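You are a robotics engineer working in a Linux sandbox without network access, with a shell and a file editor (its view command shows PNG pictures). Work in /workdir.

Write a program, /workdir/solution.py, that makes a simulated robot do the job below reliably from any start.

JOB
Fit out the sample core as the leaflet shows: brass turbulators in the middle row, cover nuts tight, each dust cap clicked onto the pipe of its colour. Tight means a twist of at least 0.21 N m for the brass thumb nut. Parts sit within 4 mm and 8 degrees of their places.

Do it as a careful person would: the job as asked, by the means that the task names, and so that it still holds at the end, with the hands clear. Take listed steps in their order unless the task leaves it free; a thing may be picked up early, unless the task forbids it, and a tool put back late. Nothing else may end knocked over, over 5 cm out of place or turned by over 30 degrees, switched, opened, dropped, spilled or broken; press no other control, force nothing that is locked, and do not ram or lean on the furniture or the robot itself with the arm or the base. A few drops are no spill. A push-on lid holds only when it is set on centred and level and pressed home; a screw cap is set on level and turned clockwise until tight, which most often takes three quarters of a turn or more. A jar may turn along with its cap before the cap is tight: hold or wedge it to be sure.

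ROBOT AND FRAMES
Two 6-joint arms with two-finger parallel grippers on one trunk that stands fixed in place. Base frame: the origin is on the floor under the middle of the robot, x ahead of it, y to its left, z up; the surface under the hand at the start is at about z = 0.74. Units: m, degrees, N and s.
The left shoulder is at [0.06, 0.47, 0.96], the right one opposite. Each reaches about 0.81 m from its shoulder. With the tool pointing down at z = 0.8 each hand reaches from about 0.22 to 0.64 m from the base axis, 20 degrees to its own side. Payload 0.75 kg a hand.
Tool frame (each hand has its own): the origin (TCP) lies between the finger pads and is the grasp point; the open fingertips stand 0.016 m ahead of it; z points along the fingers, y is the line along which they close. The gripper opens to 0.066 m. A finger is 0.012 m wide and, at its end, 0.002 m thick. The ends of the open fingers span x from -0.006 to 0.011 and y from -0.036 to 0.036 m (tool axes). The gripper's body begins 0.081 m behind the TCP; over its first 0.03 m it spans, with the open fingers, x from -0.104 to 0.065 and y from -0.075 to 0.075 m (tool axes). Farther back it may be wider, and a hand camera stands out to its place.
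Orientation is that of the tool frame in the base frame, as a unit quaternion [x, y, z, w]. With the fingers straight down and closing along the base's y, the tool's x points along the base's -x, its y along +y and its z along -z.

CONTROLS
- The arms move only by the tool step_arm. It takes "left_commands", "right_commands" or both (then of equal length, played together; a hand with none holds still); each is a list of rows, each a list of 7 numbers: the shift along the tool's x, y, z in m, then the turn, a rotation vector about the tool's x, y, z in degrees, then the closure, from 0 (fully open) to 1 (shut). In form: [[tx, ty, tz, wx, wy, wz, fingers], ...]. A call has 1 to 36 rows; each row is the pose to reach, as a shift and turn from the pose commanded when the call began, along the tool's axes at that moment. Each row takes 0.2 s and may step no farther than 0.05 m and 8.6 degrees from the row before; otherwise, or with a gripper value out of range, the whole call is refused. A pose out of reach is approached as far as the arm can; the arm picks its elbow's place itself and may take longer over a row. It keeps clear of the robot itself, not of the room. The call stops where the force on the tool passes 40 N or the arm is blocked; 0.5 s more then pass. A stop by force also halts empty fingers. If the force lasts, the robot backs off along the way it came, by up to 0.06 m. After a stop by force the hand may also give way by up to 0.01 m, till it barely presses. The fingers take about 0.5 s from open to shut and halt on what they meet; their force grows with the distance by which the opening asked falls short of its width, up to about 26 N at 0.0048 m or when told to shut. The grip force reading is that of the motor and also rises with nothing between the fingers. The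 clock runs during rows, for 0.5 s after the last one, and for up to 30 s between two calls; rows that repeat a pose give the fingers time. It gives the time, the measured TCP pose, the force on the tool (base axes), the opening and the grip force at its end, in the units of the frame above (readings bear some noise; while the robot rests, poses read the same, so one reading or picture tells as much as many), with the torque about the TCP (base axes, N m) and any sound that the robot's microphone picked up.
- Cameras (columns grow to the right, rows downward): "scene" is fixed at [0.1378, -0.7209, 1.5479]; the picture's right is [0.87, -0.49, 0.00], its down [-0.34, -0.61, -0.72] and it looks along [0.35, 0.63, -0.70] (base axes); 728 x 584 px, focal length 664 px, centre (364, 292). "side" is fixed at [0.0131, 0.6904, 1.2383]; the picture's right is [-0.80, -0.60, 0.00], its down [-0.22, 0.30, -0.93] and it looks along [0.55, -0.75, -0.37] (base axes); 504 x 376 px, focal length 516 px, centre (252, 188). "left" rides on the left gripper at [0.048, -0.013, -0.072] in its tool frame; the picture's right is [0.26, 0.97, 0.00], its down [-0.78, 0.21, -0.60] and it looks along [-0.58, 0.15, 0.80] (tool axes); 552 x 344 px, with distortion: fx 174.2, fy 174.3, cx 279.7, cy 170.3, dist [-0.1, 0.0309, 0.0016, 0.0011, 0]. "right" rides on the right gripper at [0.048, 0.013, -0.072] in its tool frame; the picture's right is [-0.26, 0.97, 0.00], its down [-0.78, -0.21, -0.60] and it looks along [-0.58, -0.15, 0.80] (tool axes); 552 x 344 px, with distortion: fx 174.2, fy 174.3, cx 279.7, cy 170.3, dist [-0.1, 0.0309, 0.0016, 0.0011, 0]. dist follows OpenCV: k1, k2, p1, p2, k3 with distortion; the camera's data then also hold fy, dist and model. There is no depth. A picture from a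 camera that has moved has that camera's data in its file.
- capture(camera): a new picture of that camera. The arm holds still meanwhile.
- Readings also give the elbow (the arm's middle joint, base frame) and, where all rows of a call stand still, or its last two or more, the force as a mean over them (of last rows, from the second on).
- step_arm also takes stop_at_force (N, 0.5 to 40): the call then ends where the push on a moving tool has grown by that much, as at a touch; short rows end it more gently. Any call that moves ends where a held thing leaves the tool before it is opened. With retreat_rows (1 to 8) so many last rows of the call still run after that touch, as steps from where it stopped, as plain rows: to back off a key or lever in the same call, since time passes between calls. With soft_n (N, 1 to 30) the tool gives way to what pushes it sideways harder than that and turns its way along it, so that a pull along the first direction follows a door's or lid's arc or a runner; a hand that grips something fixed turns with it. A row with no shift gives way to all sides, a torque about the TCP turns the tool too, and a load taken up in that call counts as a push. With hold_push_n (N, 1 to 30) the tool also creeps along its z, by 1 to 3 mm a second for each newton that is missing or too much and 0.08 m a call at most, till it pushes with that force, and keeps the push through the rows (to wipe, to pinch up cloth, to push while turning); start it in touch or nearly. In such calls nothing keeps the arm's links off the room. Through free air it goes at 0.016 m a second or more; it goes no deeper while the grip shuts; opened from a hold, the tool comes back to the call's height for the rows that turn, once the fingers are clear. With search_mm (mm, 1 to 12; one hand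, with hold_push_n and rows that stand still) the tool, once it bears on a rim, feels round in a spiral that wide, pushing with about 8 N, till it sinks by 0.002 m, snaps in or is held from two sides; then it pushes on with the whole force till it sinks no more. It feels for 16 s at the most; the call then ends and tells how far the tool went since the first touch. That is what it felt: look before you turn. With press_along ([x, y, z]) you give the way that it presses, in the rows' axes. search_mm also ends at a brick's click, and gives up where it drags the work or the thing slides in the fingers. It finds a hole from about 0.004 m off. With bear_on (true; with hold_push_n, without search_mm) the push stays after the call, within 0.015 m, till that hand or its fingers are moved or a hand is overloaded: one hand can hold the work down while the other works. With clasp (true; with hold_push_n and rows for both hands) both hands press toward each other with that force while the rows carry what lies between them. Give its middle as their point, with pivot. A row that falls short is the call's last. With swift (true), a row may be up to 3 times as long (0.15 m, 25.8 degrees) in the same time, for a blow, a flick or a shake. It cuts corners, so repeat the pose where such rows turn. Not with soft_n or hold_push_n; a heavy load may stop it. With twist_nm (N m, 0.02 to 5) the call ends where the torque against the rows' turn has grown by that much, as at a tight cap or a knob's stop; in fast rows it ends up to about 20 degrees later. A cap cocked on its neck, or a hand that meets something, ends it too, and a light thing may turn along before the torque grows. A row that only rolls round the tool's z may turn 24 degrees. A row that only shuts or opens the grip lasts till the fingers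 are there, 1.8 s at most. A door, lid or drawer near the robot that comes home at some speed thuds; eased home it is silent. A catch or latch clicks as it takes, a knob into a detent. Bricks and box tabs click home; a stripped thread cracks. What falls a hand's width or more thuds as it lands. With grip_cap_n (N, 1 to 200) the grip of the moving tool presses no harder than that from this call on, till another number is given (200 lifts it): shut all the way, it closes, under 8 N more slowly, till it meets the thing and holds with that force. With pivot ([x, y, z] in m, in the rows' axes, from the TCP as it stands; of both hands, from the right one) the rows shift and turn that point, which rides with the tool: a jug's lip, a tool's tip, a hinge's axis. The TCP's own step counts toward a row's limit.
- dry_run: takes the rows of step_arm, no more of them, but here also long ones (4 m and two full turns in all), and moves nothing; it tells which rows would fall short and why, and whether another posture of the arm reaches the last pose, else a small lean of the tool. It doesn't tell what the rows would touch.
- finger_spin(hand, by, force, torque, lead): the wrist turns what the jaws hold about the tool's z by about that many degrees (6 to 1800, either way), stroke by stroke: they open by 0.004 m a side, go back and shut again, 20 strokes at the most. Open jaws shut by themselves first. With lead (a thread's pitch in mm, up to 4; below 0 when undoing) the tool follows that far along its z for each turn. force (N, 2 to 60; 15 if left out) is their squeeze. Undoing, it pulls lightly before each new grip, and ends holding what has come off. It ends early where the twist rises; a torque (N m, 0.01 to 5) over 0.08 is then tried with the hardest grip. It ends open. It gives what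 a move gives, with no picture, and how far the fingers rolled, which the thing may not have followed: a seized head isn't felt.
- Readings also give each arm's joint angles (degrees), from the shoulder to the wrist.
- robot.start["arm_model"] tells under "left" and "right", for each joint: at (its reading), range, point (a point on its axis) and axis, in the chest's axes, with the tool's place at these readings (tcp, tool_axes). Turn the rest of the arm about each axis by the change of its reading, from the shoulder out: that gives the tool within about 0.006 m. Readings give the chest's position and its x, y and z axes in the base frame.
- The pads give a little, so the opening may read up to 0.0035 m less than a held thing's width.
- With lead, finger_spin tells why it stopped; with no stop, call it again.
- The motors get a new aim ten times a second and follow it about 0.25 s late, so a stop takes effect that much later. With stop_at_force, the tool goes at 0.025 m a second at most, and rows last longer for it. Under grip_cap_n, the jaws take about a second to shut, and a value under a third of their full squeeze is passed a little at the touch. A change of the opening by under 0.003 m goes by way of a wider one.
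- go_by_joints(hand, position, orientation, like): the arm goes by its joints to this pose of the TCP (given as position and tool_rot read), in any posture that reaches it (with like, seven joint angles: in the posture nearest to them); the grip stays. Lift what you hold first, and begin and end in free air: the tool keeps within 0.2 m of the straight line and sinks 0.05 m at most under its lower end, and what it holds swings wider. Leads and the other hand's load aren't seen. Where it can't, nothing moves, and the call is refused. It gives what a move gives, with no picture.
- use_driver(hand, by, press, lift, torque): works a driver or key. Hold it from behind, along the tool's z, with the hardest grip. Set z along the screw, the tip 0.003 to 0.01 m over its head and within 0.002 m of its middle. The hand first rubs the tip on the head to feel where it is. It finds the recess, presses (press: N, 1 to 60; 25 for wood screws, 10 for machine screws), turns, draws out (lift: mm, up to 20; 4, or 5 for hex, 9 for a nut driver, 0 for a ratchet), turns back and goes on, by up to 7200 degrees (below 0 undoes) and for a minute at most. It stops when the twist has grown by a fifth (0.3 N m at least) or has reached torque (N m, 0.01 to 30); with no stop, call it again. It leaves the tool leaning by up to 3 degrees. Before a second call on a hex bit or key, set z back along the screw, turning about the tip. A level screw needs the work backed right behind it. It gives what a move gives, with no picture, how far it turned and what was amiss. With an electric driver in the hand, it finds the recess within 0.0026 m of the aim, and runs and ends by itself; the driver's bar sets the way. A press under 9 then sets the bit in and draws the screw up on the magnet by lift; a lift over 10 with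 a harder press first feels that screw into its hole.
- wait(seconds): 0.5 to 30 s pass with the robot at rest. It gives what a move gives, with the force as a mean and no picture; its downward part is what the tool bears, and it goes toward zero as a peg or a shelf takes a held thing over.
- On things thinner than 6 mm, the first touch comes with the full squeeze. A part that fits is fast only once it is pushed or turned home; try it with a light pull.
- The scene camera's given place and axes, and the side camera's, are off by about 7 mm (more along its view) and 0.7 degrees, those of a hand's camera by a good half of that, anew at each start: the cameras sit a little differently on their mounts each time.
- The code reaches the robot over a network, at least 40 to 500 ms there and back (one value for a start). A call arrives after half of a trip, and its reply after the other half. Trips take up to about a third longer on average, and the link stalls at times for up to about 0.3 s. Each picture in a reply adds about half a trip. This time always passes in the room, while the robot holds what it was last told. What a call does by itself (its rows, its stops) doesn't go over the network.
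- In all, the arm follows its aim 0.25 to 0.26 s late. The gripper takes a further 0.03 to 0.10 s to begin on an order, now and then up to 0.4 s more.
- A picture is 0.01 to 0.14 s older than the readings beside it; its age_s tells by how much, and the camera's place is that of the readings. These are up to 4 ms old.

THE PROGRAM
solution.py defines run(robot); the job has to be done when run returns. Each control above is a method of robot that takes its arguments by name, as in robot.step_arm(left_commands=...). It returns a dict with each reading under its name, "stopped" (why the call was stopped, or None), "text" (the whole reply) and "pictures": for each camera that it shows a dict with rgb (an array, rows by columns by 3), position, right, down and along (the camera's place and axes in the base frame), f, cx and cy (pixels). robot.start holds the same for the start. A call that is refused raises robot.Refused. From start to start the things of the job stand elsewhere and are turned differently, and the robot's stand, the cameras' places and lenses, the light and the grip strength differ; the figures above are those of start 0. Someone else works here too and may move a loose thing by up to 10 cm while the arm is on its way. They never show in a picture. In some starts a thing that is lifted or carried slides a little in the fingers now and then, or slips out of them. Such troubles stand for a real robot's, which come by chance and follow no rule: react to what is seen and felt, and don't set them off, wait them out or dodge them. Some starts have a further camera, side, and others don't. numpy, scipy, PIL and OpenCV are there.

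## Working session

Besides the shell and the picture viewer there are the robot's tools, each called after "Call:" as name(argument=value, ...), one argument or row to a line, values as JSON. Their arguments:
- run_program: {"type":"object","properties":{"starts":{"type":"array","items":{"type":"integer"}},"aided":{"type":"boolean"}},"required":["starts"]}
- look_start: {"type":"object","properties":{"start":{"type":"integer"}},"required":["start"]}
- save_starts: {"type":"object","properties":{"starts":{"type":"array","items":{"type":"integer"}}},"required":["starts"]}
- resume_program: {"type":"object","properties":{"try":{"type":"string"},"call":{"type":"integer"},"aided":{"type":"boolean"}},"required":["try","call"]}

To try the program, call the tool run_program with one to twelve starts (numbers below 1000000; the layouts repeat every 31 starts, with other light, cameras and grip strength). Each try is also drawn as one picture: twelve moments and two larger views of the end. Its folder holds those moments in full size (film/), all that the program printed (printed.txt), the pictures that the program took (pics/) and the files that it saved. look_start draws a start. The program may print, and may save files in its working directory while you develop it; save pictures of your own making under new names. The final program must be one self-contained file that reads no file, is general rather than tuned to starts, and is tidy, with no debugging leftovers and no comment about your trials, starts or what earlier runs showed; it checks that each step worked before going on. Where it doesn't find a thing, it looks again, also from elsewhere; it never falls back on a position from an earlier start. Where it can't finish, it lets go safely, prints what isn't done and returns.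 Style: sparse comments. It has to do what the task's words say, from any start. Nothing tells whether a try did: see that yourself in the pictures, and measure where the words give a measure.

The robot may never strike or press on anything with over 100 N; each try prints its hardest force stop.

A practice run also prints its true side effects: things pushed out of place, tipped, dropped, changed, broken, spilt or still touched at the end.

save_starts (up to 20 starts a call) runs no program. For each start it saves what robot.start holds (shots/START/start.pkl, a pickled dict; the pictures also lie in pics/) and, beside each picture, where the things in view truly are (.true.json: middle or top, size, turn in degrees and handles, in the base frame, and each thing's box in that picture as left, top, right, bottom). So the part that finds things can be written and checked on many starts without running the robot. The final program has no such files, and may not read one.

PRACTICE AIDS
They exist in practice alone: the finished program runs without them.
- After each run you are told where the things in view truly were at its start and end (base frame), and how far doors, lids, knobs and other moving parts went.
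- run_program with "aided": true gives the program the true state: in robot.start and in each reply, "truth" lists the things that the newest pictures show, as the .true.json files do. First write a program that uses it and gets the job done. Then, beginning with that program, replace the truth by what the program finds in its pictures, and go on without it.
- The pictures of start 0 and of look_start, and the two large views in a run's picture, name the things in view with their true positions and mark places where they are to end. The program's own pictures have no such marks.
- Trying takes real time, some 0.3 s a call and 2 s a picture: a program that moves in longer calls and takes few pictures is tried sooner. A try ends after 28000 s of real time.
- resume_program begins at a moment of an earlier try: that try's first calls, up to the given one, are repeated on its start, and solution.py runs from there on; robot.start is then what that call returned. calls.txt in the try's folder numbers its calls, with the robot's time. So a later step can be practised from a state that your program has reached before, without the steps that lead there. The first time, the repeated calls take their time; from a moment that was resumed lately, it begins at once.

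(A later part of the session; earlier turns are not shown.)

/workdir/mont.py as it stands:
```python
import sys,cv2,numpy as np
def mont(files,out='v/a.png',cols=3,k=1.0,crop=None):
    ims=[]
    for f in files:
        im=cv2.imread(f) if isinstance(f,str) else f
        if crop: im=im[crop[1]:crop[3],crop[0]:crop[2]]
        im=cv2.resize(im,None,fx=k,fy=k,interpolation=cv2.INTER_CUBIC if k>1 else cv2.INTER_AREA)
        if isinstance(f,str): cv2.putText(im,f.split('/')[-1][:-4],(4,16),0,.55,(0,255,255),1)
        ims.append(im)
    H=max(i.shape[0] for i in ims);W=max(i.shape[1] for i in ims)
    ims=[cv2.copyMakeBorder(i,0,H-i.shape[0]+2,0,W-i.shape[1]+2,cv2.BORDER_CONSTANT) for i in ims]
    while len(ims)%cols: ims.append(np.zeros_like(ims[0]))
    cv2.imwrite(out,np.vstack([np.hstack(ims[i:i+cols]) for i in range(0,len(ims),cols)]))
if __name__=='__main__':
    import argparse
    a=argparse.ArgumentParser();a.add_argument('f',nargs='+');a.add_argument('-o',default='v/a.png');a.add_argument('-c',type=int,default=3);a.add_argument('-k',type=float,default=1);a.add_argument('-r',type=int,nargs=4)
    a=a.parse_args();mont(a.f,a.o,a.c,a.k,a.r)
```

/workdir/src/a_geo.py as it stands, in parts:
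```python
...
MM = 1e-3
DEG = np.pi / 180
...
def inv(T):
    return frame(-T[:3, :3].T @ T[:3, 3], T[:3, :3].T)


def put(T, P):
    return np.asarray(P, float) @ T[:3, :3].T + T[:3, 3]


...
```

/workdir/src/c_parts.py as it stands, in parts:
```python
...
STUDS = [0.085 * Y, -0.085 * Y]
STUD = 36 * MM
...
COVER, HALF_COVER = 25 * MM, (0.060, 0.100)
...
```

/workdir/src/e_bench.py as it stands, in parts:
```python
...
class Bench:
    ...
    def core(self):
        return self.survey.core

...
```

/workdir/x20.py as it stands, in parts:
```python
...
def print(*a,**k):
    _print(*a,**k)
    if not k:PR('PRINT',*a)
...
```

View /workdir/runs/042_start4/film.png

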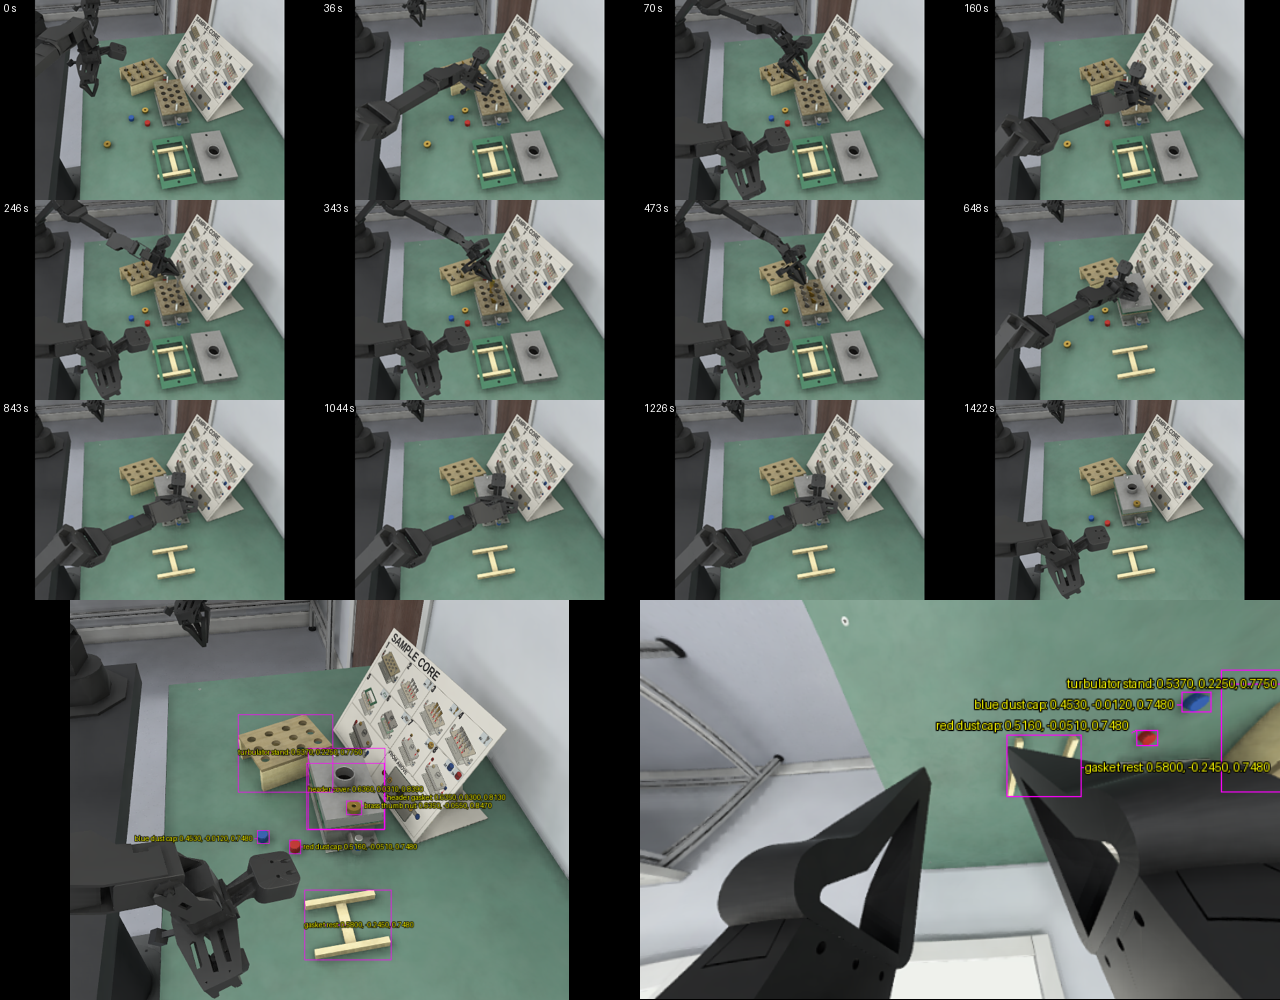

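```bash
cd /workdir; for f in runs/039*/log.txt runs/04[02]*/log.txt; do echo "$f $(grep -oE "\('[a-z ]+turbu', \[[0-9, -]+\], [0-9.-]+, [0-9]+\)" $f | grep -E ", 78[0-9]\]|, 79[0-9]\]" | sort -u | tr '\n' ' ')"; done | cut -c1-330; grep -n "604, -26" runs/042_start4/log.txt | head -3 | cut -c1-200; grep -n "MOVE" runs/042_start4/log.txt
```

```text
runs/039_start0/log.txt 
runs/039_start25/log.txt 
runs/039_start30/log.txt 
runs/039_start8/log.txt 
runs/040_start11/log.txt 
runs/040_start12/log.txt 
runs/040_start15/log.txt 
runs/040_start18/log.txt 
runs/040_start19/log.txt 
runs/040_start20/log.txt 
runs/040_start22/log.txt 
runs/040_start25/log.txt 
runs/040_start29/log.txt 
runs/040_start3/log.txt 
runs/040_start5/log.txt 
runs/040_start7/log.txt 
runs/042_start1/log.txt 
runs/042_start10/log.txt 
runs/042_start14/log.txt 
runs/042_start2/log.txt 
runs/042_start24/log.txt 
runs/042_start26/log.txt 
runs/042_start27/log.txt 
runs/042_start28/log.txt 
runs/042_start29/log.txt 
runs/042_start4/log.txt ('steel turbu', [604, -26, 788], -48.0, 7) 
runs/042_start6/log.txt 
runs/042_start9/log.txt 
329:[320] DONE Gasket t 580.8 [('steel turbu', [604, -26, 788], -48.0, 7)]
375:[365] DONE Cover t 653.7 [('steel turbu', [604, -26, 788], -48.0, 7)]
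628:[616] DONE Nut t 1262.7 [('steel turbu', [604, -26, 788], -48.0, 7)]
25:[48] MOVE left 11 4 steel [ 66.   -70.02 -25.12] skew 3
44:[66] MOVE right 16 0 steel [63.   13.43 50.76] skew 39
63:[84] MOVE left 10 1 steel [ 66.  -73.1 -52.5] skew -0
85:[105] MOVE left 2 2 steel [ 60.   -75.39 -20.16] skew -3
104:[123] MOVE left 5 3 steel [ 60.   -71.46 -52.67] skew 1
128:[143] MOVE left 1 4 brass [ 60.   -73.49 -55.12] skew -1
147:[161] MOVE left 8 5 brass [ 57.   -73.03 -52.82] skew -0
166:[179] MOVE left 3 6 brass [ 45.   -72.42 -40.37] skew 0
190:[200] MOVE left 4 7 steel [ 66.   -74.61 -62.84] skew -2
207:[216] MOVE left 0 8 steel [ 54.   -71.24 -55.59] skew 1
227:[235] MOVE left 7 9 steel [ 48.   -66.16 -53.18] skew 6
245:[252] MOVE left 6 10 steel [ 42.   -68.99 -55.61] skew 4
```

```bash
cd /workdir; sed -n 190,215p runs/042_start4/log.txt | cut -c1-200; grep -n "TAB" runs/042_start4/log.txt; sed -n 268,329p runs/042_start4/log.txt | cut -c1-180; python - <<'EOF'
import pickle
L=pickle.load(open('runs/042_start4/log.pkl','rb'))
for p in L['pics']:
    for t in p['truth'] or []:
        if 'turb' in t['name'] and abs(t['centre'][0]-.603)<.006 and abs(t['centre'][1]+.027)<.006: print(p['n'],t['centre'],t['yaw'],t['tilt'])
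EOF
```

```text
[200] MOVE left 4 7 steel [ 66.   -74.61 -62.84] skew -2
[201]   mv l 15 [515.2  221.46 851.42] q [  10.   36.  106.   92.   56. -135.] lag [-0.3  -0.03 -0.71  0.09  0.54 -0.03] F [-2.2 -0.1  2.7] M [0.19, -0.04, 0.1] op 14.6 0.0 t 389.9 
[202]   mv l 3 [513.13 221.4  842.98] q [  10.   37.  106.   93.   56. -136.] lag [-0.02 -0.26 -0.3   0.16  0.33 -0.26] F [-2.5  0.2  2.5] M [0.13, -0.02, 0.18] op 14.6 0.1 t 391.2 
[203]   mv l 2 [514.83 221.9  839.85] q [  10.   37.  105.   93.   56. -136.] lag [-0.19 -0.17 -0.63  0.49  0.25 -0.55] F [-5.6  1.7  2.6] M [0.02, 0.0, 0.08] op 14.6 0.0 t 392.2 
[204]   mv l 3 [514.53 221.27 831.81] q [  10.   38.  105.   94.   56. -138.] lag [ 0.02 -0.23 -0.73  0.15  0.29  0.12] F [-5.3  2.3  2.6] M [0.21, -0.02, 0.08] op 14.6 0.0 t 393.5 
[205]   mv l 2 [514.43 221.1  827.84] q [  10.   39.  105.   94.   56. -139.] lag [ 0.02 -0.27 -0.71  0.04  0.19  0.19] F [-4.   1.1  2.6] M [0.21, 0.04, 0.04] op 14.6 0.1 t 394.5 
[206]   mv l 5 [514.63 220.92 827.83] q [  10.   39.  105.   94.   56. -139.] lag [-0.03 -0.26 -0.76 -0.16  0.29  0.4 ] F [-2.1  0.7  1.5] M [-0.12, -0.02, -0.07] op 1.1 24.6 t 396.4 
[207]   mv l 7 [512.94 220.82 903.24] q [  10.   28.  106.   86.   56. -126.] lag [-0.04 -2.27 -0.75  0.23 -0.04  0.22] F [ 0.9  0.  -3.3] M [-0.14, 0.03, -0.13] op 1.1 23.5 t 398.4 
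[208]   mv l 13 [592.55 -20.29 912.51] q [ 36.  52.  58.  71.  25. -81.] lag [-0.06  0.7  -2.66 -1.32  0.38  1.78] F [-4.4  3.7  2.3] M [0.03, 0.05, -0.18] op 1.1 23.8 t 401.7 
[209] BLADE [-1.02  0.14 -0.93] 0.84 op 1.1 []
[210]   mv l 3 [598.33 -24.18 908.65] q [ 36.  54.  55.  70.  26. -80.] lag [ 0.05  0.18 -2.15 -1.24  0.28  1.64] F [-6.2  5.8  1.6] M [-0.02, -0.01, 0.0] op 1.1 23.9 t 403.3 
[211]   mv l 3 [597.88 -24.64 900.78] q [ 36.  55.  55.  71.  25. -81.] lag [ 0.1  -0.2  -1.07 -0.44  0.01  0.71] F [-3.9  2.8  1.7] M [0.09, 0.0, 0.01] op 1.1 23.4 t 404.5 
[212]   mv l 4 [597.57 -24.96 882.04] q [ 36.  57.  54.  74.  25. -84.] lag [ 0.11 -0.7  -0.17  1.51 -0.42 -1.34] F [-6.1  5.7  3.6] M [-0.01, 0.09, -0.17] op 1.1 24.3 t 406.0 
[213]   mv l 5 [598.74 -25.24 862.43] q [ 36.  59.  55.  81.  25. -91.] lag [-0.19 -0.32 -1.01 -0.52 -0.11  0.73] F [-4.7  2.   2.8] M [0.02, 0.08, -0.17] op 1.1 23.5 t 407.6 
[214]   mv l 5 [597.79 -23.78 829.37] q [ 36.  62.  54.  88.  24. -99.] lag [-0.14 -0.67 -0.01  0.05 -0.1  -0.23] F [-1.9  2.   4. ] M [-0.04, 0.04, -0.1] op 1.1 23.8 t 409.3 
[215]   mv l 3 [597.89 -23.87 829.47] q [ 36.  62.  54.  88.  24. -99.] lag [-0.13 -0.71  0.03 -0.11 -0.15 -0.22] F [ 0.5 -1.1  0.8] M [0.06, -0.04, 0.03] op 7.8 0.0 t 411.2 
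[216]   mv l 5 [596.84 -21.3  854.02] q [ 36.  59.  56.  83.  25. -93.] lag [-0.02 -2.96 -0.89 -0.55 -0.19  0.71] F [ 4.4 -3.1 -4.4] M [-0.05, 0.05, -0.04] op 7.8 0.1 t 412.9 
[216] MOVE left 0 8 steel [ 54.   -71.24 -55.59] skew 1
[217]   mv l 2 [596.91 -19.9  884.19] q [ 36.  55.  57.  77.  25. -87.] lag [-0.02 -2.96 -0.72 -1.25  0.3   1.69] F [ 5.5 -4.3 -4.6] M [-0.07, -0.03, 0.09] op 7.8 0.1 t 415.7 
[218]   mv l 15 [484.43 167.87 851.97] q [  22.   29.  109.   89.   38. -123.] lag [-0.26 -0.35 -0.02 -0.33  0.37  0.59] F [ 0.3 -0.4  2.7] M [0.18, -0.09, 0.08] op 15.1 0.1 t 419.3 
[219]   mv l 2 [482.15 167.84 847.06] q [  22.   29.  110.   90.   38. -124.] lag [ 0.01 -0.17 -0.17 -0.31  0.35  0.37] F [1.6 0.2 2.2] M [-0.02, -0.02, -0.06] op 15.1 0.0 t 420.4 
[220]   mv l 3 [480.76 167.02 840.84] q [  22.   30.  110.   92.   37. -126.] lag [-0.16  0.03 -0.45 -0.63  0.49  0.5 ] F [0.2 0.9 1.5] M [-0.05, 0.0, -0.06] op 15.1 0.0 t 421.6 
[221]   mv l 3 [481.39 167.96 832.33] q [  22.   31.  110.   92.   38. -127.] lag [-0.31 -0.14 -0.82 -0.03  0.46 -0.12] F [-4.6  1.3  3.6] M [0.16, -0.03, 0.01] op 15.1 0.1 t 422.9 
[222]   mv l 2 [482.38 168.19 828.98] q [  22.   32.  109.   93.   38. -128.] lag [-0.27 -0.11 -0.83  0.06  0.52 -0.14] F [-4.9  2.   2.6] M [0.17, -0.04, 0.1] op 15.1 0.0 t 423.9 
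[223]   mv l 5 [483.18 167.89 828.98] q [  22.   32.  109.   93.   38. -128.] lag [-0.24 -0.24 -0.64  0.05  0.44  0.02] F [-4.5  1.1  2. ] M [0.16, -0.03, 0.06] op 1.1 24.1 t 425.8 
[224]   mv l 7 [481.8  169.32 902.5 ] q [  22.   22.  108.   78.   39. -109.] lag [-0.11 -2.3  -1.06 -0.57  0.38  0.93] F [-0.2 -1.  -4.6] M [0.08, -0.08, 0.16] op 1.1 23.9 t 428.0 
124:[143] TAB 0 True 0.87
125:[143] TAB 1 True 0.69
126:[143] TAB 2 True 0.61
127:[143] TAB 3 True 0.73
187:[200] TAB 4 True 0.70
188:[200] TAB 5 True 0.83
189:[200] TAB 6 True 0.90
268:[275] TAB 7 True 0.73
269:[275] TAB 8 True 0.82
270:[275] TAB 9 True 0.81
271:[275] TAB 10 True 0.83
[275] TAB 7 True 0.73
[275] TAB 8 True 0.82
[275] TAB 9 True 0.81
[275] TAB 10 True 0.83
[276]   mv l 18 [382.69 400.03 993.31] q [ 12. -11. 116.  -2.  66.   2.] lag [-0.39 -1.19  0.18  0.13 -0.5  -0.11] F [ 6.5 -1.5  0.5] M [-0.03, -0.17, 0.0] op 7.6 0.0 t 507.2 
[277]   mv r 10 [453.06 -66.89 928.53] q [46. 34. 65.  2. 65. -2.] lag [ 0.11 -0.55 -0.74  0.07 -0.12 -0.25] F [-7.  -6.5 -1.8] M [0.09, -0.07, -0.02] op 7.9 0.0 t 511.0 
[278] SIGHT thumb nut [518.32  16.86] d 0.30 [43 41 30 33 24  2 24 31 22  0] t0 yaw 0 [-1.08 -1.14] [([517, 20, 747], -64.0, 0)]
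[278] SIGHT thumb nut [ 624.32 -201.14] d 0.34 [-42 -29 -52 -58 -47  -9 -51 -29 -25 -35] None []
[278] SIGHT thumb nut [ 622.32 -295.14] d 0.38 [-44 -28 -32 -45 -40 -48 -24 -42 -22 -59] None []
[278] SIGHT thumb nut [ 514.32 -199.14] d 0.28 [-51 -43 -43 -27 -26 -26 -49 -47 -35 -30] None []
[278] SIGHT red cap [516.32 -55.14] d 0.27 [47 31 21 17  5 13 31 31 15 11] t0 yaw 0 [-1.1  -0.98] [([516, -51, 748], -87.0, 0)]
[278] SIGHT blue cap [452.32 -15.14] d 0.26 [47 31 -1  1  5  9 -3 17  9 11] t0 yaw 0 [-0.27 -1.07] []
[278] SIGHT blue cap [ 674.32 -111.14] d 0.37 [-29 -39 -11 -11 -11  -5  -1  -5  -9 -19] None []
[279]   mv r 6 [ 492.57 -233.23  930.99] q [29. 20. 89.  2. 56. -2.] lag [-0.58 -2.02 -0.27  0.05 -0.11 -0.49] F [ 7.9  4.8 -0.3] M [-0.04, 0.15, 0.03] op 7.9 0.3 t 514.8 
[280] SIGHT thumb nut [ 615.1  -199.48] d 0.31 [-28 -26 -34 -24   4 -17 -29  -9   1 -20] None []
[280] SIGHT thumb nut [ 623.1  -301.48] d 0.31 [-37 -34 -44 -47 -11  13 -41 -33 -13 -41] None []
[280] SIGHT thumb nut [ 543.1  -199.48] d 0.27 [-41 -39 -23 -12  -5 -27 -28   5  -1 -25] None []
[280] SIGHT thumb nut [ 575.1  -289.48] d 0.29 [-47 -39 -37 -47 -27 -30 -43 -49 -23 -35] None []
[280] SIGHT thumb nut [ 513.1  -199.48] d 0.26 [-41 -39 -49 -29 -46 -36 -49 -35 -18 -22] None []
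[280] SIGHT thumb nut [ 513.1  -299.48] d 0.26 [-51 -39 -35 -17 -20 -28 -41 -33 -19 -45] None []
[281]   mv r 8 [ 382.8  -400.3   991.88] q [ 12. -11. 116.   2.  63.  -3.] lag [-0.41 -1.06 -0.3   0.22  0.2  -0.21] F [6.5 1.6 0.9] M [0.0, -0.1, 0.01] op 7.9 0.1 t 518.2 
[282]   mv l 8 [453.74 133.4  929.3 ] q [40. 25. 82. -1. 60.  2.] lag [ 0.29 -0.68 -0.24 -0.02 -0.33  0.08] F [-5.1  4.8  0.2] M [0.08, 0.11, 0.0] op 7.6 0.1 t 521.7 
[283] SIGHT thumb nut [ 345.28 -133.15] d 0.39 [ 70  35 -15   0   3  19   2  22  15  19] t0 yaw 0 [0.2  1.51] [([346, -127, 747], -67.0, 0)]
[283] SIGHT thumb nut [677.28 156.85] d 0.37 [-34 -33   3   7 -11 -14 -19 -14 -11 -19] None []
[284]   mv l 8 [385.96 402.58 989.48] q [ 12. -10. 116.  -2.  65.   2.] lag [ 0.11 -1.89  0.13  0.21  0.24  0.04] F [ 6.1 -0.8 -0.2] M [-0.03, -0.16, 0.05] op 7.6 0.1 t 525.7 
[285]   mv r 7 [ 462.92 -290.81  920.26] q [ 24.   5. 117.   2.  26.  -2.] lag [ 0.06 -0.22 -0.12  0.25 -0.01 -0.38] F [ 0.2 -0.5  2. ] M [-0.04, 0.14, 0.01] op 7.9 0.1 t 527.8 
[286] PLAN gasket [ 577.93 -250.07  758.      0.      0.     -0.34] [-33.62 -86.85   7.35] lean 51 az -0 draw [-0. -0. -0.]
[287]   mv r 11 [ 544.23 -337.7   816.43] q [ 22.  28. 120.  49. -25. -33.] lag [ 0.39 -0.03 -0.63  0.31 -0.69 -0.16] F [-4.2 -2.6  2.8] M [0.1, 0.19, 0.02] op 41.7 0.1 t 531.8 
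[288] APPEARS [-0.76  0.52 -0.62  0.09  0.34  0.2 ] 171 0.93
[289]   mv r 4 [ 543.47 -337.79  798.02] q [ 22.  31. 119.  46. -27. -29.] lag [ 0.37 -0.21 -0.51 -0.33 -0.51  0.35] F [-3.3 -1.2  3.4] M [0.06, 0.14, -0.01] op 41.7 0.1 t 533.6 
[290]   mv r 4 [ 542.15 -335.64  784.31] q [ 22.  33. 119.  42. -29. -26.] lag [ 0.15 -0.15 -0.76 -0.2  -0.21  0.29] F [-4.2 -1.8  2.6] M [0.01, 0.01, -0.02] op 41.7 0.0 t 535.0 
[291]   mv r 3 [ 542.22 -335.87  773.61] q [ 22.  35. 119.  41. -29. -24.] lag [-0.18 -0.   -0.86 -0.46 -0.41  0.77] F [-5.9 -1.9  3.3] M [0.01, 0.12, 0.06] op 41.7 0.1 t 536.3 
[292]   mv r 3 [ 544.75 -336.4   766.44] q [ 22.  37. 118.  40. -30. -22.] lag [-0.02 -0.09 -0.47 -0.66 -0.86  0.62] F [-3.   0.   3.2] M [0.07, 0.13, -0.02] op 41.7 0.0 t 537.5 
[293]   mv r 2 [ 545.72 -335.98  766.87] q [ 22.  37. 118.  38. -31. -21.] lag [ 0.38 -0.09  0.14  0.37 -0.51 -0.02] F [1.5 0.4 2.2] M [0.02, 0.16, 0.02] op 41.7 0.1 t 538.6 
[294]   mv r 2 [ 543.82 -335.78  764.38] q [ 22.  37. 118.  39. -31. -21.] lag [ 0.33 -0.26  0.16  0.81 -0.16 -0.5 ] F [1.6 0.4 2.5] M [-0.03, 0.12, 0.09] op 41.7 0.1 t 539.6 
[295]   mv r 5 [ 542.65 -335.95  763.71] q [ 22.  37. 118.  39. -31. -21.] lag [ 0.18 -0.27  0.06  0.14 -0.09 -0.57] F [1.5 0.7 4.3] M [0.15, -0.01, -0.04] op 24.8 24.4 t 541.5 
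[296]   mv r 8 [ 544.   -335.57  811.57] q [ 22.  29. 120.  48. -26. -31.] lag [ 0.18 -2.39  0.19  0.7   0.1  -0.64] F [ 6.5  1.9 -4.5] M [-0.09, -0.13, -0.02] op 24.8 24.5 t 543.8
[297] INHAND gasket [ 0.44 -0.37 -0.33  0.38  0.11 -0.21] 127 0.91 holes [ -53.85 -273.17  -44.17  -53.52 -273.17  -45.27] op 24.8
[298]   mv r 18 [ 568.19 -262.32  885.61] q [ 30.  25. 105. -81.  22. 100.] lag [ 0.29 -0.22 -0.95 -0.37  0.44  0.3 ] F [-4.5 -3.5  1.9] M [0.09, 0.07, 0.06] op 24.8 23.9 t 548.2 
[299]   mv r 11 [597.83 -64.86 877.47] q [ 47.  52.  56. -51.  45.  74.] lag [ 0.31 -0.26 -1.15 -0.38  0.08  0.01] F [-0.6 -0.8  1.7] M [-0.06, 0.07, -0.12] op 24.8 23.7 t 551.2 
[300] INHAND gasket [ 0.54 -0.63 -0.18  0.06 -0.03  0.16] 122 0.87 holes [-1.98 -2.52 21.44 -0.87 -2.51 20.12] op 24.8
[301]   mv r 3 [597.93 -61.83 871.33] q [ 47.  53.  55. -51.  45.  75.] lag [ 0.29 -0.08 -1.63 -0.26  0.62 -0.01] F [-7.2 -8.9  1.1] M [0.06, 0.01, 0.08] op 24.8 23.6 t 552.7 
[302]   mv r 2 [598.03 -61.42 866.68] q [ 47.  54.  55. -52.  45.  75.] lag [ 0.23  0.02 -1.81 -0.21  0.58  0.04] F [-7.4 -8.5  0.9] M [-0.02, 0.04, 0.0] op 24.8 23.8 t 553.8 
[303]   mv r 2 [599.7  -61.16 867.  ] q [ 47.  54.  54. -52.  45.  75.] lag [-0.07 -0.3  -0.98 -0.36 -0.07  0.36] F [-8.  -8.8  0.6] M [0.05, -0.08, 0.12] op 24.8 24.0 t 555.0 
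[304]   mv r 2 [599.8  -60.26 867.36] q [ 47.  54.  54. -51.  45.  75.] lag [-0.1  -2.78  0.19 -0.64 -0.53  0.53] F [ 7.9  8.2 -1.8] M [-0.18, -0.01, -0.08] op 24.8 23.8 t 556.0 
[305] INHAND gasket [ 0.05  0.   -0.06  0.    0.05  0.04] 126 0.90 holes [ 1.52  1.33 10.66  1.1   1.34  9.98] op 24.8
[306]   mv r 2 [597.64 -61.08 860.47] q [ 47.  54.  55. -52.  44.  76.] lag [-0.12 -2.77 -0.52 -0.37  0.13  0.  ] F [ 5.2  6.1 -3.1] M [0.02, 0.05, 0.0] op 24.8 23.8 t 557.5 
[307]   mv r 2 [598.54 -62.64 861.88] q [ 47.  54.  56. -53.  44.  76.] lag [-0.14 -0.19 -1.44  0.31  0.17 -0.47] F [-6.9 -7.2  0. ] M [0.01, -0.04, 0.03] op 24.8 23.8 t 558.6 
[308]   mv r 2 [598.72 -61.6  859.81] q [ 47.  54.  55. -52.  44.  76.] lag [-0.13 -0.28 -1.2   0.14 -0.18 -0.53] F [-6.6 -6.7  1.2] M [-0.11, 0.02, -0.03] op 24.8 24.1 t 559.6 
[309]   mv r 2 [598.12 -61.11 858.68] q [ 47.  54.  55. -52.  44.  75.] lag [-0.15 -0.35 -0.54 -0.57 -0.33  0.18] F [-1.9 -2.1  1.2] M [-0.07, 0.01, -0.13] op 24.8 23.5 t 560.7 
[310]   mv r 2 [599.14 -61.23 859.02] q [ 47.  54.  55. -53.  44.  77.] lag [-0.12 -0.16 -0.91  0.03  0.07 -0.3 ] F [1.4 2.4 1.5] M [-0.07, 0.07, -0.09] op 24.8 23.7 t 561.9 
[311]   mv r 5 [599.34 -61.33 857.04] q [ 47.  55.  55. -53.  44.  78.] lag [ 0.12  0.06 -1.11  0.19  0.01 -0.53] F [-1.4 -3.   2.5] M [-0.07, -0.04, -0.13] op 24.8 24.3 t 563.6 
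[312] INHAND gasket [ 0.46 -0.22 -0.06  0.02 -0.07  0.12] 119 0.85 holes [ 2.48 -0.14  2.11  1.67 -0.12 -0.25] op 24.8
[313]   mv r 24 [600.22 -62.33 851.67] q [ 47.  55.  55. -53.  44.  77.] lag [ 0.28 -2.83 -0.31 -0.13 -0.16  0.1 ] F [ 6.3  4.8 -3.7] M [0.06, 0.03, 0.08] op 24.8 24.2 t 569.3 
[314] INHAND gasket [-0.51  0.32  1.44  0.83 -0.17  0.61] 112 0.83 holes [ 1.16 -0.51 -2.4   2.58 -0.48 -5.17] op 24.8
[315]   mv r 24 [600.89 -61.9  849.25] q [ 47.  56.  53. -53.  45.  77.] lag [ 0.11 -3.08 -0.13 -0.16 -0.01 -0.16] F [ 8.8  9.7 -2.7] M [-0.06, 0.08, -0.13] op 24.8 23.8 t 575.1 
[316] INHAND gasket [-0.78  0.34  1.03  0.58  0.12  0.16] 108 0.82 holes [ 2.24 -0.04 -4.94  2.78 -0.02 -7.69] op 24.8
[317]   mv r 6 [600.9  -61.21 837.49] q [ 47.  58.  53. -54.  45.  78.] lag [ 0.23 -0.45 -0.75  0.06 -0.02 -0.22] F [-1.  -2.2  1.8] M [-0.08, 0.11, -0.03] op 24.8 24.3 t 577.2 
[318] INHAND gasket [ 0.25 -0.09  0.67  0.44 -0.14  0.43] 102 0.78 holes [  2.61   0.21 -16.56   3.84   0.24 -19.06] op 24.8
[319]   mv r 3 [600.01 -60.11 836.97] q [ 47.  58.  53. -54.  45.  78.] lag [ 0.16 -0.42 -0.84 -0.07  0.15 -0.31] F [-3.9 -5.2  1.6] M [-0.11, -0.02, -0.08] op 34.0 0.1 t 578.7 
[320]   mv r 7 [599.15 -59.32 884.14] q [ 47.  53.  52. -50.  48.  72.] lag [ 0.13 -3.08 -0.84 -0.09  0.13 -0.3 ] F [-0.2 -2.  -4.9] M [0.06, -0.07, 0.09] op 34.0 0.0 t 580.8 
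[320] DONE Gasket t 580.8 [('steel turbu', [604, -26, 788], -48.0, 7)]
209 [0.598, -0.021, 0.871] -62.0 1
226 [0.603, -0.025, 0.788] -62.0 0
245 [0.603, -0.025, 0.788] -62.0 0
264 [0.603, -0.025, 0.788] -62.0 0
275 [0.603, -0.025, 0.788] -62.0 0
278 [0.603, -0.025, 0.788] -62.0 0
280 [0.603, -0.025, 0.788] -62.0 0
283 [0.603, -0.025, 0.788] -62.0 0
286 [0.603, -0.025, 0.788] -62.0 0
288 [0.603, -0.025, 0.788] -62.0 0
297 [0.603, -0.025, 0.788] -62.0 0
300 [0.603, -0.025, 0.788] -62.0 0
305 [0.603, -0.025, 0.788] -62.0 0
312 [0.603, -0.025, 0.788] -62.0 0
314 [0.603, -0.025, 0.788] -62.0 0
316 [0.603, -0.025, 0.788] -62.0 0
318 [0.603, -0.025, 0.788] -62.0 0
322 [0.604, -0.026, 0.788] -48.0 7
324 [0.604, -0.026, 0.788] -48.0 7
336 [0.604, -0.026, 0.788] -48.0 7
339 [0.604, -0.026, 0.788] -48.0 7
348 [0.604, -0.026, 0.788] -48.0 7
355 [0.604, -0.026, 0.788] -48.0 7
357 [0.604, -0.026, 0.788] -48.0 7
359 [0.604, -0.026, 0.788] -48.0 7
361 [0.604, -0.026, 0.788] -48.0 7
363 [0.604, -0.026, 0.788] -48.0 7
367 [0.604, -0.026, 0.788] -48.0 7
380 [0.604, -0.026, 0.788] -48.0 7
382 [0.604, -0.026, 0.788] -48.0 7
385 [0.604, -0.026, 0.788] -48.0 7
388 [0.604, -0.026, 0.788] -48.0 7
391 [0.604, -0.026, 0.788] -48.0 7
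394 [0.604, -0.026, 0.788] -48.0 7
397 [0.604, -0.026, 0.788] -48.0 7
400 [0.604, -0.026, 0.788] -48.0 7
403 [0.604, -0.026, 0.788] -48.0 7
406 [0.604, -0.026, 0.788] -48.0 7
408 [0.604, -0.026, 0.788] -48.0 7
411 [0.604, -0.026, 0.788] -48.0 7
414 [0.604, -0.026, 0.788] -48.0 7
417 [0.604, -0.026, 0.788] -48.0 7
420 [0.604, -0.026, 0.788] -48.0 7
423 [0.604, -0.026, 0.788] -48.0 7
426 [0.604, -0.026, 0.788] -48.0 7
429 [0.604, -0.026, 0.788] -48.0 7
432 [0.604, -0.026, 0.788] -48.0 7
440 [0.604, -0.026, 0.788] -48.0 7
446 [0.604, -0.026, 0.788] -48.0 7
449 [0.604, -0.026, 0.788] -48.0 7
453 [0.604, -0.026, 0.788] -48.0 7
562 [0.604, -0.026, 0.788] -48.0 7
567 [0.604, -0.026, 0.788] -48.0 7
572 [0.604, -0.026, 0.788] -48.0 7
577 [0.604, -0.026, 0.788] -48.0 7
582 [0.604, -0.026, 0.788] -48.0 7
587 [0.604, -0.026, 0.788] -48.0 7
592 [0.604, -0.026, 0.788] -48.0 7
597 [0.604, -0.026, 0.788] -48.0 7
602 [0.604, -0.026, 0.788] -48.0 7
607 [0.604, -0.026, 0.788] -48.0 7
613 [0.604, -0.026, 0.788] -48.0 7
618 [0.604, -0.026, 0.788] -48.0 7
620 [0.604, -0.026, 0.788] -48.0 7
623 [0.604, -0.026, 0.788] -48.0 7
626 [0.604, -0.026, 0.788] -48.0 7
629 [0.604, -0.026, 0.788] -48.0 7
632 [0.604, -0.026, 0.788] -48.0 7
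635 [0.604, -0.026, 0.788] -48.0 7
638 [0.604, -0.026, 0.788] -48.0 7
641 [0.604, -0.026, 0.788] -48.0 7
646 [0.604, -0.026, 0.788] -48.0 7
648 [0.604, -0.026, 0.788] -48.0 7
651 [0.604, -0.026, 0.788] -48.0 7
654 [0.604, -0.026, 0.788] -48.0 7
657 [0.604, -0.026, 0.788] -48.0 7
660 [0.604, -0.026, 0.788] -48.0 7
663 [0.604, -0.026, 0.788] -48.0 7
666 [0.604, -0.026, 0.788] -48.0 7
669 [0.604, -0.026, 0.788] -48.0 7
674 [0.604, -0.026, 0.788] -48.0 7
676 [0.604, -0.026, 0.788] -48.0 7
679 [0.604, -0.026, 0.788] -48.0 7
682 [0.604, -0.026, 0.788] -48.0 7
685 [0.604, -0.026, 0.788] -48.0 7
688 [0.604, -0.026, 0.788] -48.0 7
691 [0.604, -0.026, 0.788] -48.0 7
694 [0.604, -0.026, 0.788] -48.0 7
697 [0.604, -0.026, 0.788] -48.0 7
```

```bash
cd /workdir; cat > t80.py <<'EOF'
from dev import *
for r in sys.argv[1:]:
    L=pickle.load(open(f'runs/{r}/log.pkl','rb'));core=L['core'];print('==',r,core[:3,3]*1e3)
    for p in L['pics']:
        if p.get('name')=='cover':
            W=inv(core)@p['tool']@p['held']
            if W[2,3]>.06 or abs(W[1,3])>.03:continue
            h=put(W,np.array(STUDS)-COVER*Z)[:,2]-STUD+20.5*MM
            t=[t for t in p['truth'] if 'cover' in t['name']]
            print(p['n'],'est holes',h*1e3,'mid %.1f'%(h.mean()*1e3),'roll %.1f'%(np.arcsin(W[2,0])/DEG),'| true',t and ('%.0f'%(t[0]['centre'][2]*1e3-839-13.5),t[0]['tilt'],t[0]['centre'][:2],t[0]['yaw']))
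EOF
python t80.py 042_start26 042_start1 042_start4 042_start10 042_start29; sed -n '/^def appears/,/^def /p' src/b_view.py
```

```text
== 042_start26 [537.78  29.   812.01]
321 est holes [5.71 8.99] mid 7.4 roll -0.0 | true ('8', 1, [0.537, 0.03], -90.0)
328 est holes [-2.12 -4.85] mid -3.5 roll 0.5 | true ('-2', 1, [0.537, 0.03], -91.0)
330 est holes [-2.67 -7.49] mid -5.1 roll 0.9 | true ('-4', 2, [0.535, 0.031], -90.0)
332 est holes [ -0.47 -10.72] mid -5.6 roll 1.3 | true ('-4', 4, [0.539, 0.03], -93.0)
334 est holes [-8.67 -4.15] mid -6.4 roll 0.8 | true ('-6', 4, [0.541, 0.03], -95.0)
336 est holes [-10.16  -2.86] mid -6.5 roll -0.1 | true ('-6', 4, [0.54, 0.031], -94.0)
338 est holes [-4.59 -9.82] mid -7.2 roll 1.7 | true ('-6', 4, [0.542, 0.029], -95.0)
340 est holes [-7.92 -5.82] mid -6.9 roll -0.1 | true ('-6', 4, [0.542, 0.031], -94.0)
342 est holes [-4.91 -7.43] mid -6.2 roll -0.5 | true ('-6', 4, [0.541, 0.03], -94.0)
344 est holes [-5.12 -7.64] mid -6.4 roll -0.3 | true ('-6', 4, [0.541, 0.031], -94.0)
347 est holes [-7.32 -6.33] mid -6.8 roll 0.9 | true ('-6', 4, [0.538, 0.031], -93.0)
349 est holes [-6.09 -8.01] mid -7.0 roll 0.2 | true ('-6', 4, [0.541, 0.031], -94.0)
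351 est holes [-6.36 -7.01] mid -6.7 roll 0.3 | true ('-6', 4, [0.54, 0.031], -93.0)
353 est holes [-5.81 -8.38] mid -7.1 roll 0.3 | true ('-6', 4, [0.541, 0.031], -94.0)
356 est holes [-9.44 -6.36] mid -7.9 roll 0.3 | true ('-8', 4, [0.536, 0.031], -91.0)
358 est holes [-6.23 -8.44] mid -7.3 roll 0.3 | true ('-6', 4, [0.536, 0.031], -91.0)
== 042_start1 [585.33  35.47 812.02]
316 est holes [4.07 5.63] mid 4.8 roll -0.2 | true ('4', 1, [0.586, 0.03], -90.0)
323 est holes [-4.38 -1.12] mid -2.7 roll -0.7 | true ('-4', 1, [0.587, 0.03], -89.0)
325 est holes [-3.28 -5.03] mid -4.2 roll -0.1 | true ('-6', 4, [0.586, 0.03], -88.0)
327 est holes [-3.59 -4.46] mid -4.0 roll -0.1 | true ('-4', 4, [0.586, 0.03], -88.0)
329 est holes [-4.25 -4.89] mid -4.6 roll 0.3 | true ('-6', 4, [0.588, 0.03], -88.0)
331 est holes [-3.59 -5.94] mid -4.8 roll 0.8 | true ('-6', 4, [0.588, 0.031], -88.0)
333 est holes [-4.08 -4.85] mid -4.5 roll 0.5 | true ('-6', 4, [0.588, 0.03], -88.0)
335 est holes [-3.24 -4.11] mid -3.7 roll 0.7 | true ('-4', 4, [0.588, 0.031], -87.0)
337 est holes [-3.42 -4.8 ] mid -4.1 roll 0.5 | true ('-6', 4, [0.588, 0.03], -87.0)
339 est holes [-2.98 -4.58] mid -3.8 roll 0.3 | true ('-6', 4, [0.587, 0.031], -88.0)
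341 est holes [-3.23 -4.37] mid -3.8 roll 0.5 | true ('-6', 4, [0.587, 0.031], -88.0)
344 est holes [-10.29  -7.63] mid -9.0 roll -0.5 | true ('-10', 2, [0.586, 0.031], -90.0)
346 est holes [-10.49  -7.86] mid -9.2 roll -1.2 | true ('-10', 2, [0.586, 0.031], -90.0)
== 042_start4 [634.73  23.83 812.03]
348 est holes [6.89 6.54] mid 6.7 roll -0.2 | true ('6', 0, [0.636, 0.031], 90.0)
355 est holes [-2.97 -3.13] mid -3.1 roll -0.1 | true ('-4', 0, [0.635, 0.031], 90.0)
357 est holes [-11.73  -9.32] mid -10.5 roll -0.5 | true ('-12', 1, [0.634, 0.03], 90.0)
359 est holes [-10.54  -8.72] mid -9.6 roll -0.3 | true ('-10', 1, [0.636, 0.031], 90.0)
361 est holes [-5.97 -6.34] mid -6.2 roll 0.1 | true ('-6', 0, [0.635, 0.031], 90.0)
363 est holes [-12.56 -11.64] mid -12.1 roll -0.6 | true ('-12', 1, [0.636, 0.031], 90.0)
== 042_start10 [582.79  34.32 812.04]
324 est holes [8.1  8.38] mid 8.2 roll -0.0 | true ('8', 0, [0.585, 0.031], -90.0)
331 est holes [-2.74 -1.64] mid -2.2 roll -0.4 | true ('-4', 1, [0.586, 0.031], -90.0)
333 est holes [-11.71 -10.89] mid -11.3 roll -0.8 | true ('-12', 1, [0.585, 0.029], -90.0)
335 est holes [-12.8  -13.01] mid -12.9 roll -0.1 | true ('-14', 0, [0.585, 0.03], -90.0)
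== 042_start29 [540.28 -22.42 812.03]
316 est holes [7.   7.74] mid 7.4 roll 0.2 | true ('6', 0, [0.536, -0.02], -90.0)
322 est holes [-1.65 -1.6 ] mid -1.6 roll 0.1 | true ('-2', 0, [0.536, -0.019], -90.0)
324 est holes [-10.44  -7.49] mid -9.0 roll -1.7 | true ('-10', 2, [0.534, -0.021], -90.0)
326 est holes [-13.28 -13.36] mid -13.3 roll 0.0 | true ('-14', 0, [0.536, -0.019], -90.0)
def appears(view, model, T, share=0.5):
    """Where a level thing that is expected at T appears to lie from the arm's present posture."""
    T = inv(view.pose) @ T
    T = search(view, model, T, spread(T, sigmas(2.5 * MM, DEG) * (1, 1, 1, 0.1, 0.1, 1), 0.3 * DEG), 1.5 * MM, 400)
    fit = refine(view, model, T, sigmas(4 * MM, 0.5 * DEG), (3, 2, 1.5))
    return view.pose @ fit.T if fit.count > 60 and fit.share > share else None


def scan(view, model, centre, half, yaws, gap=4 * MM, step=2.5 * MM, keep=4):
```

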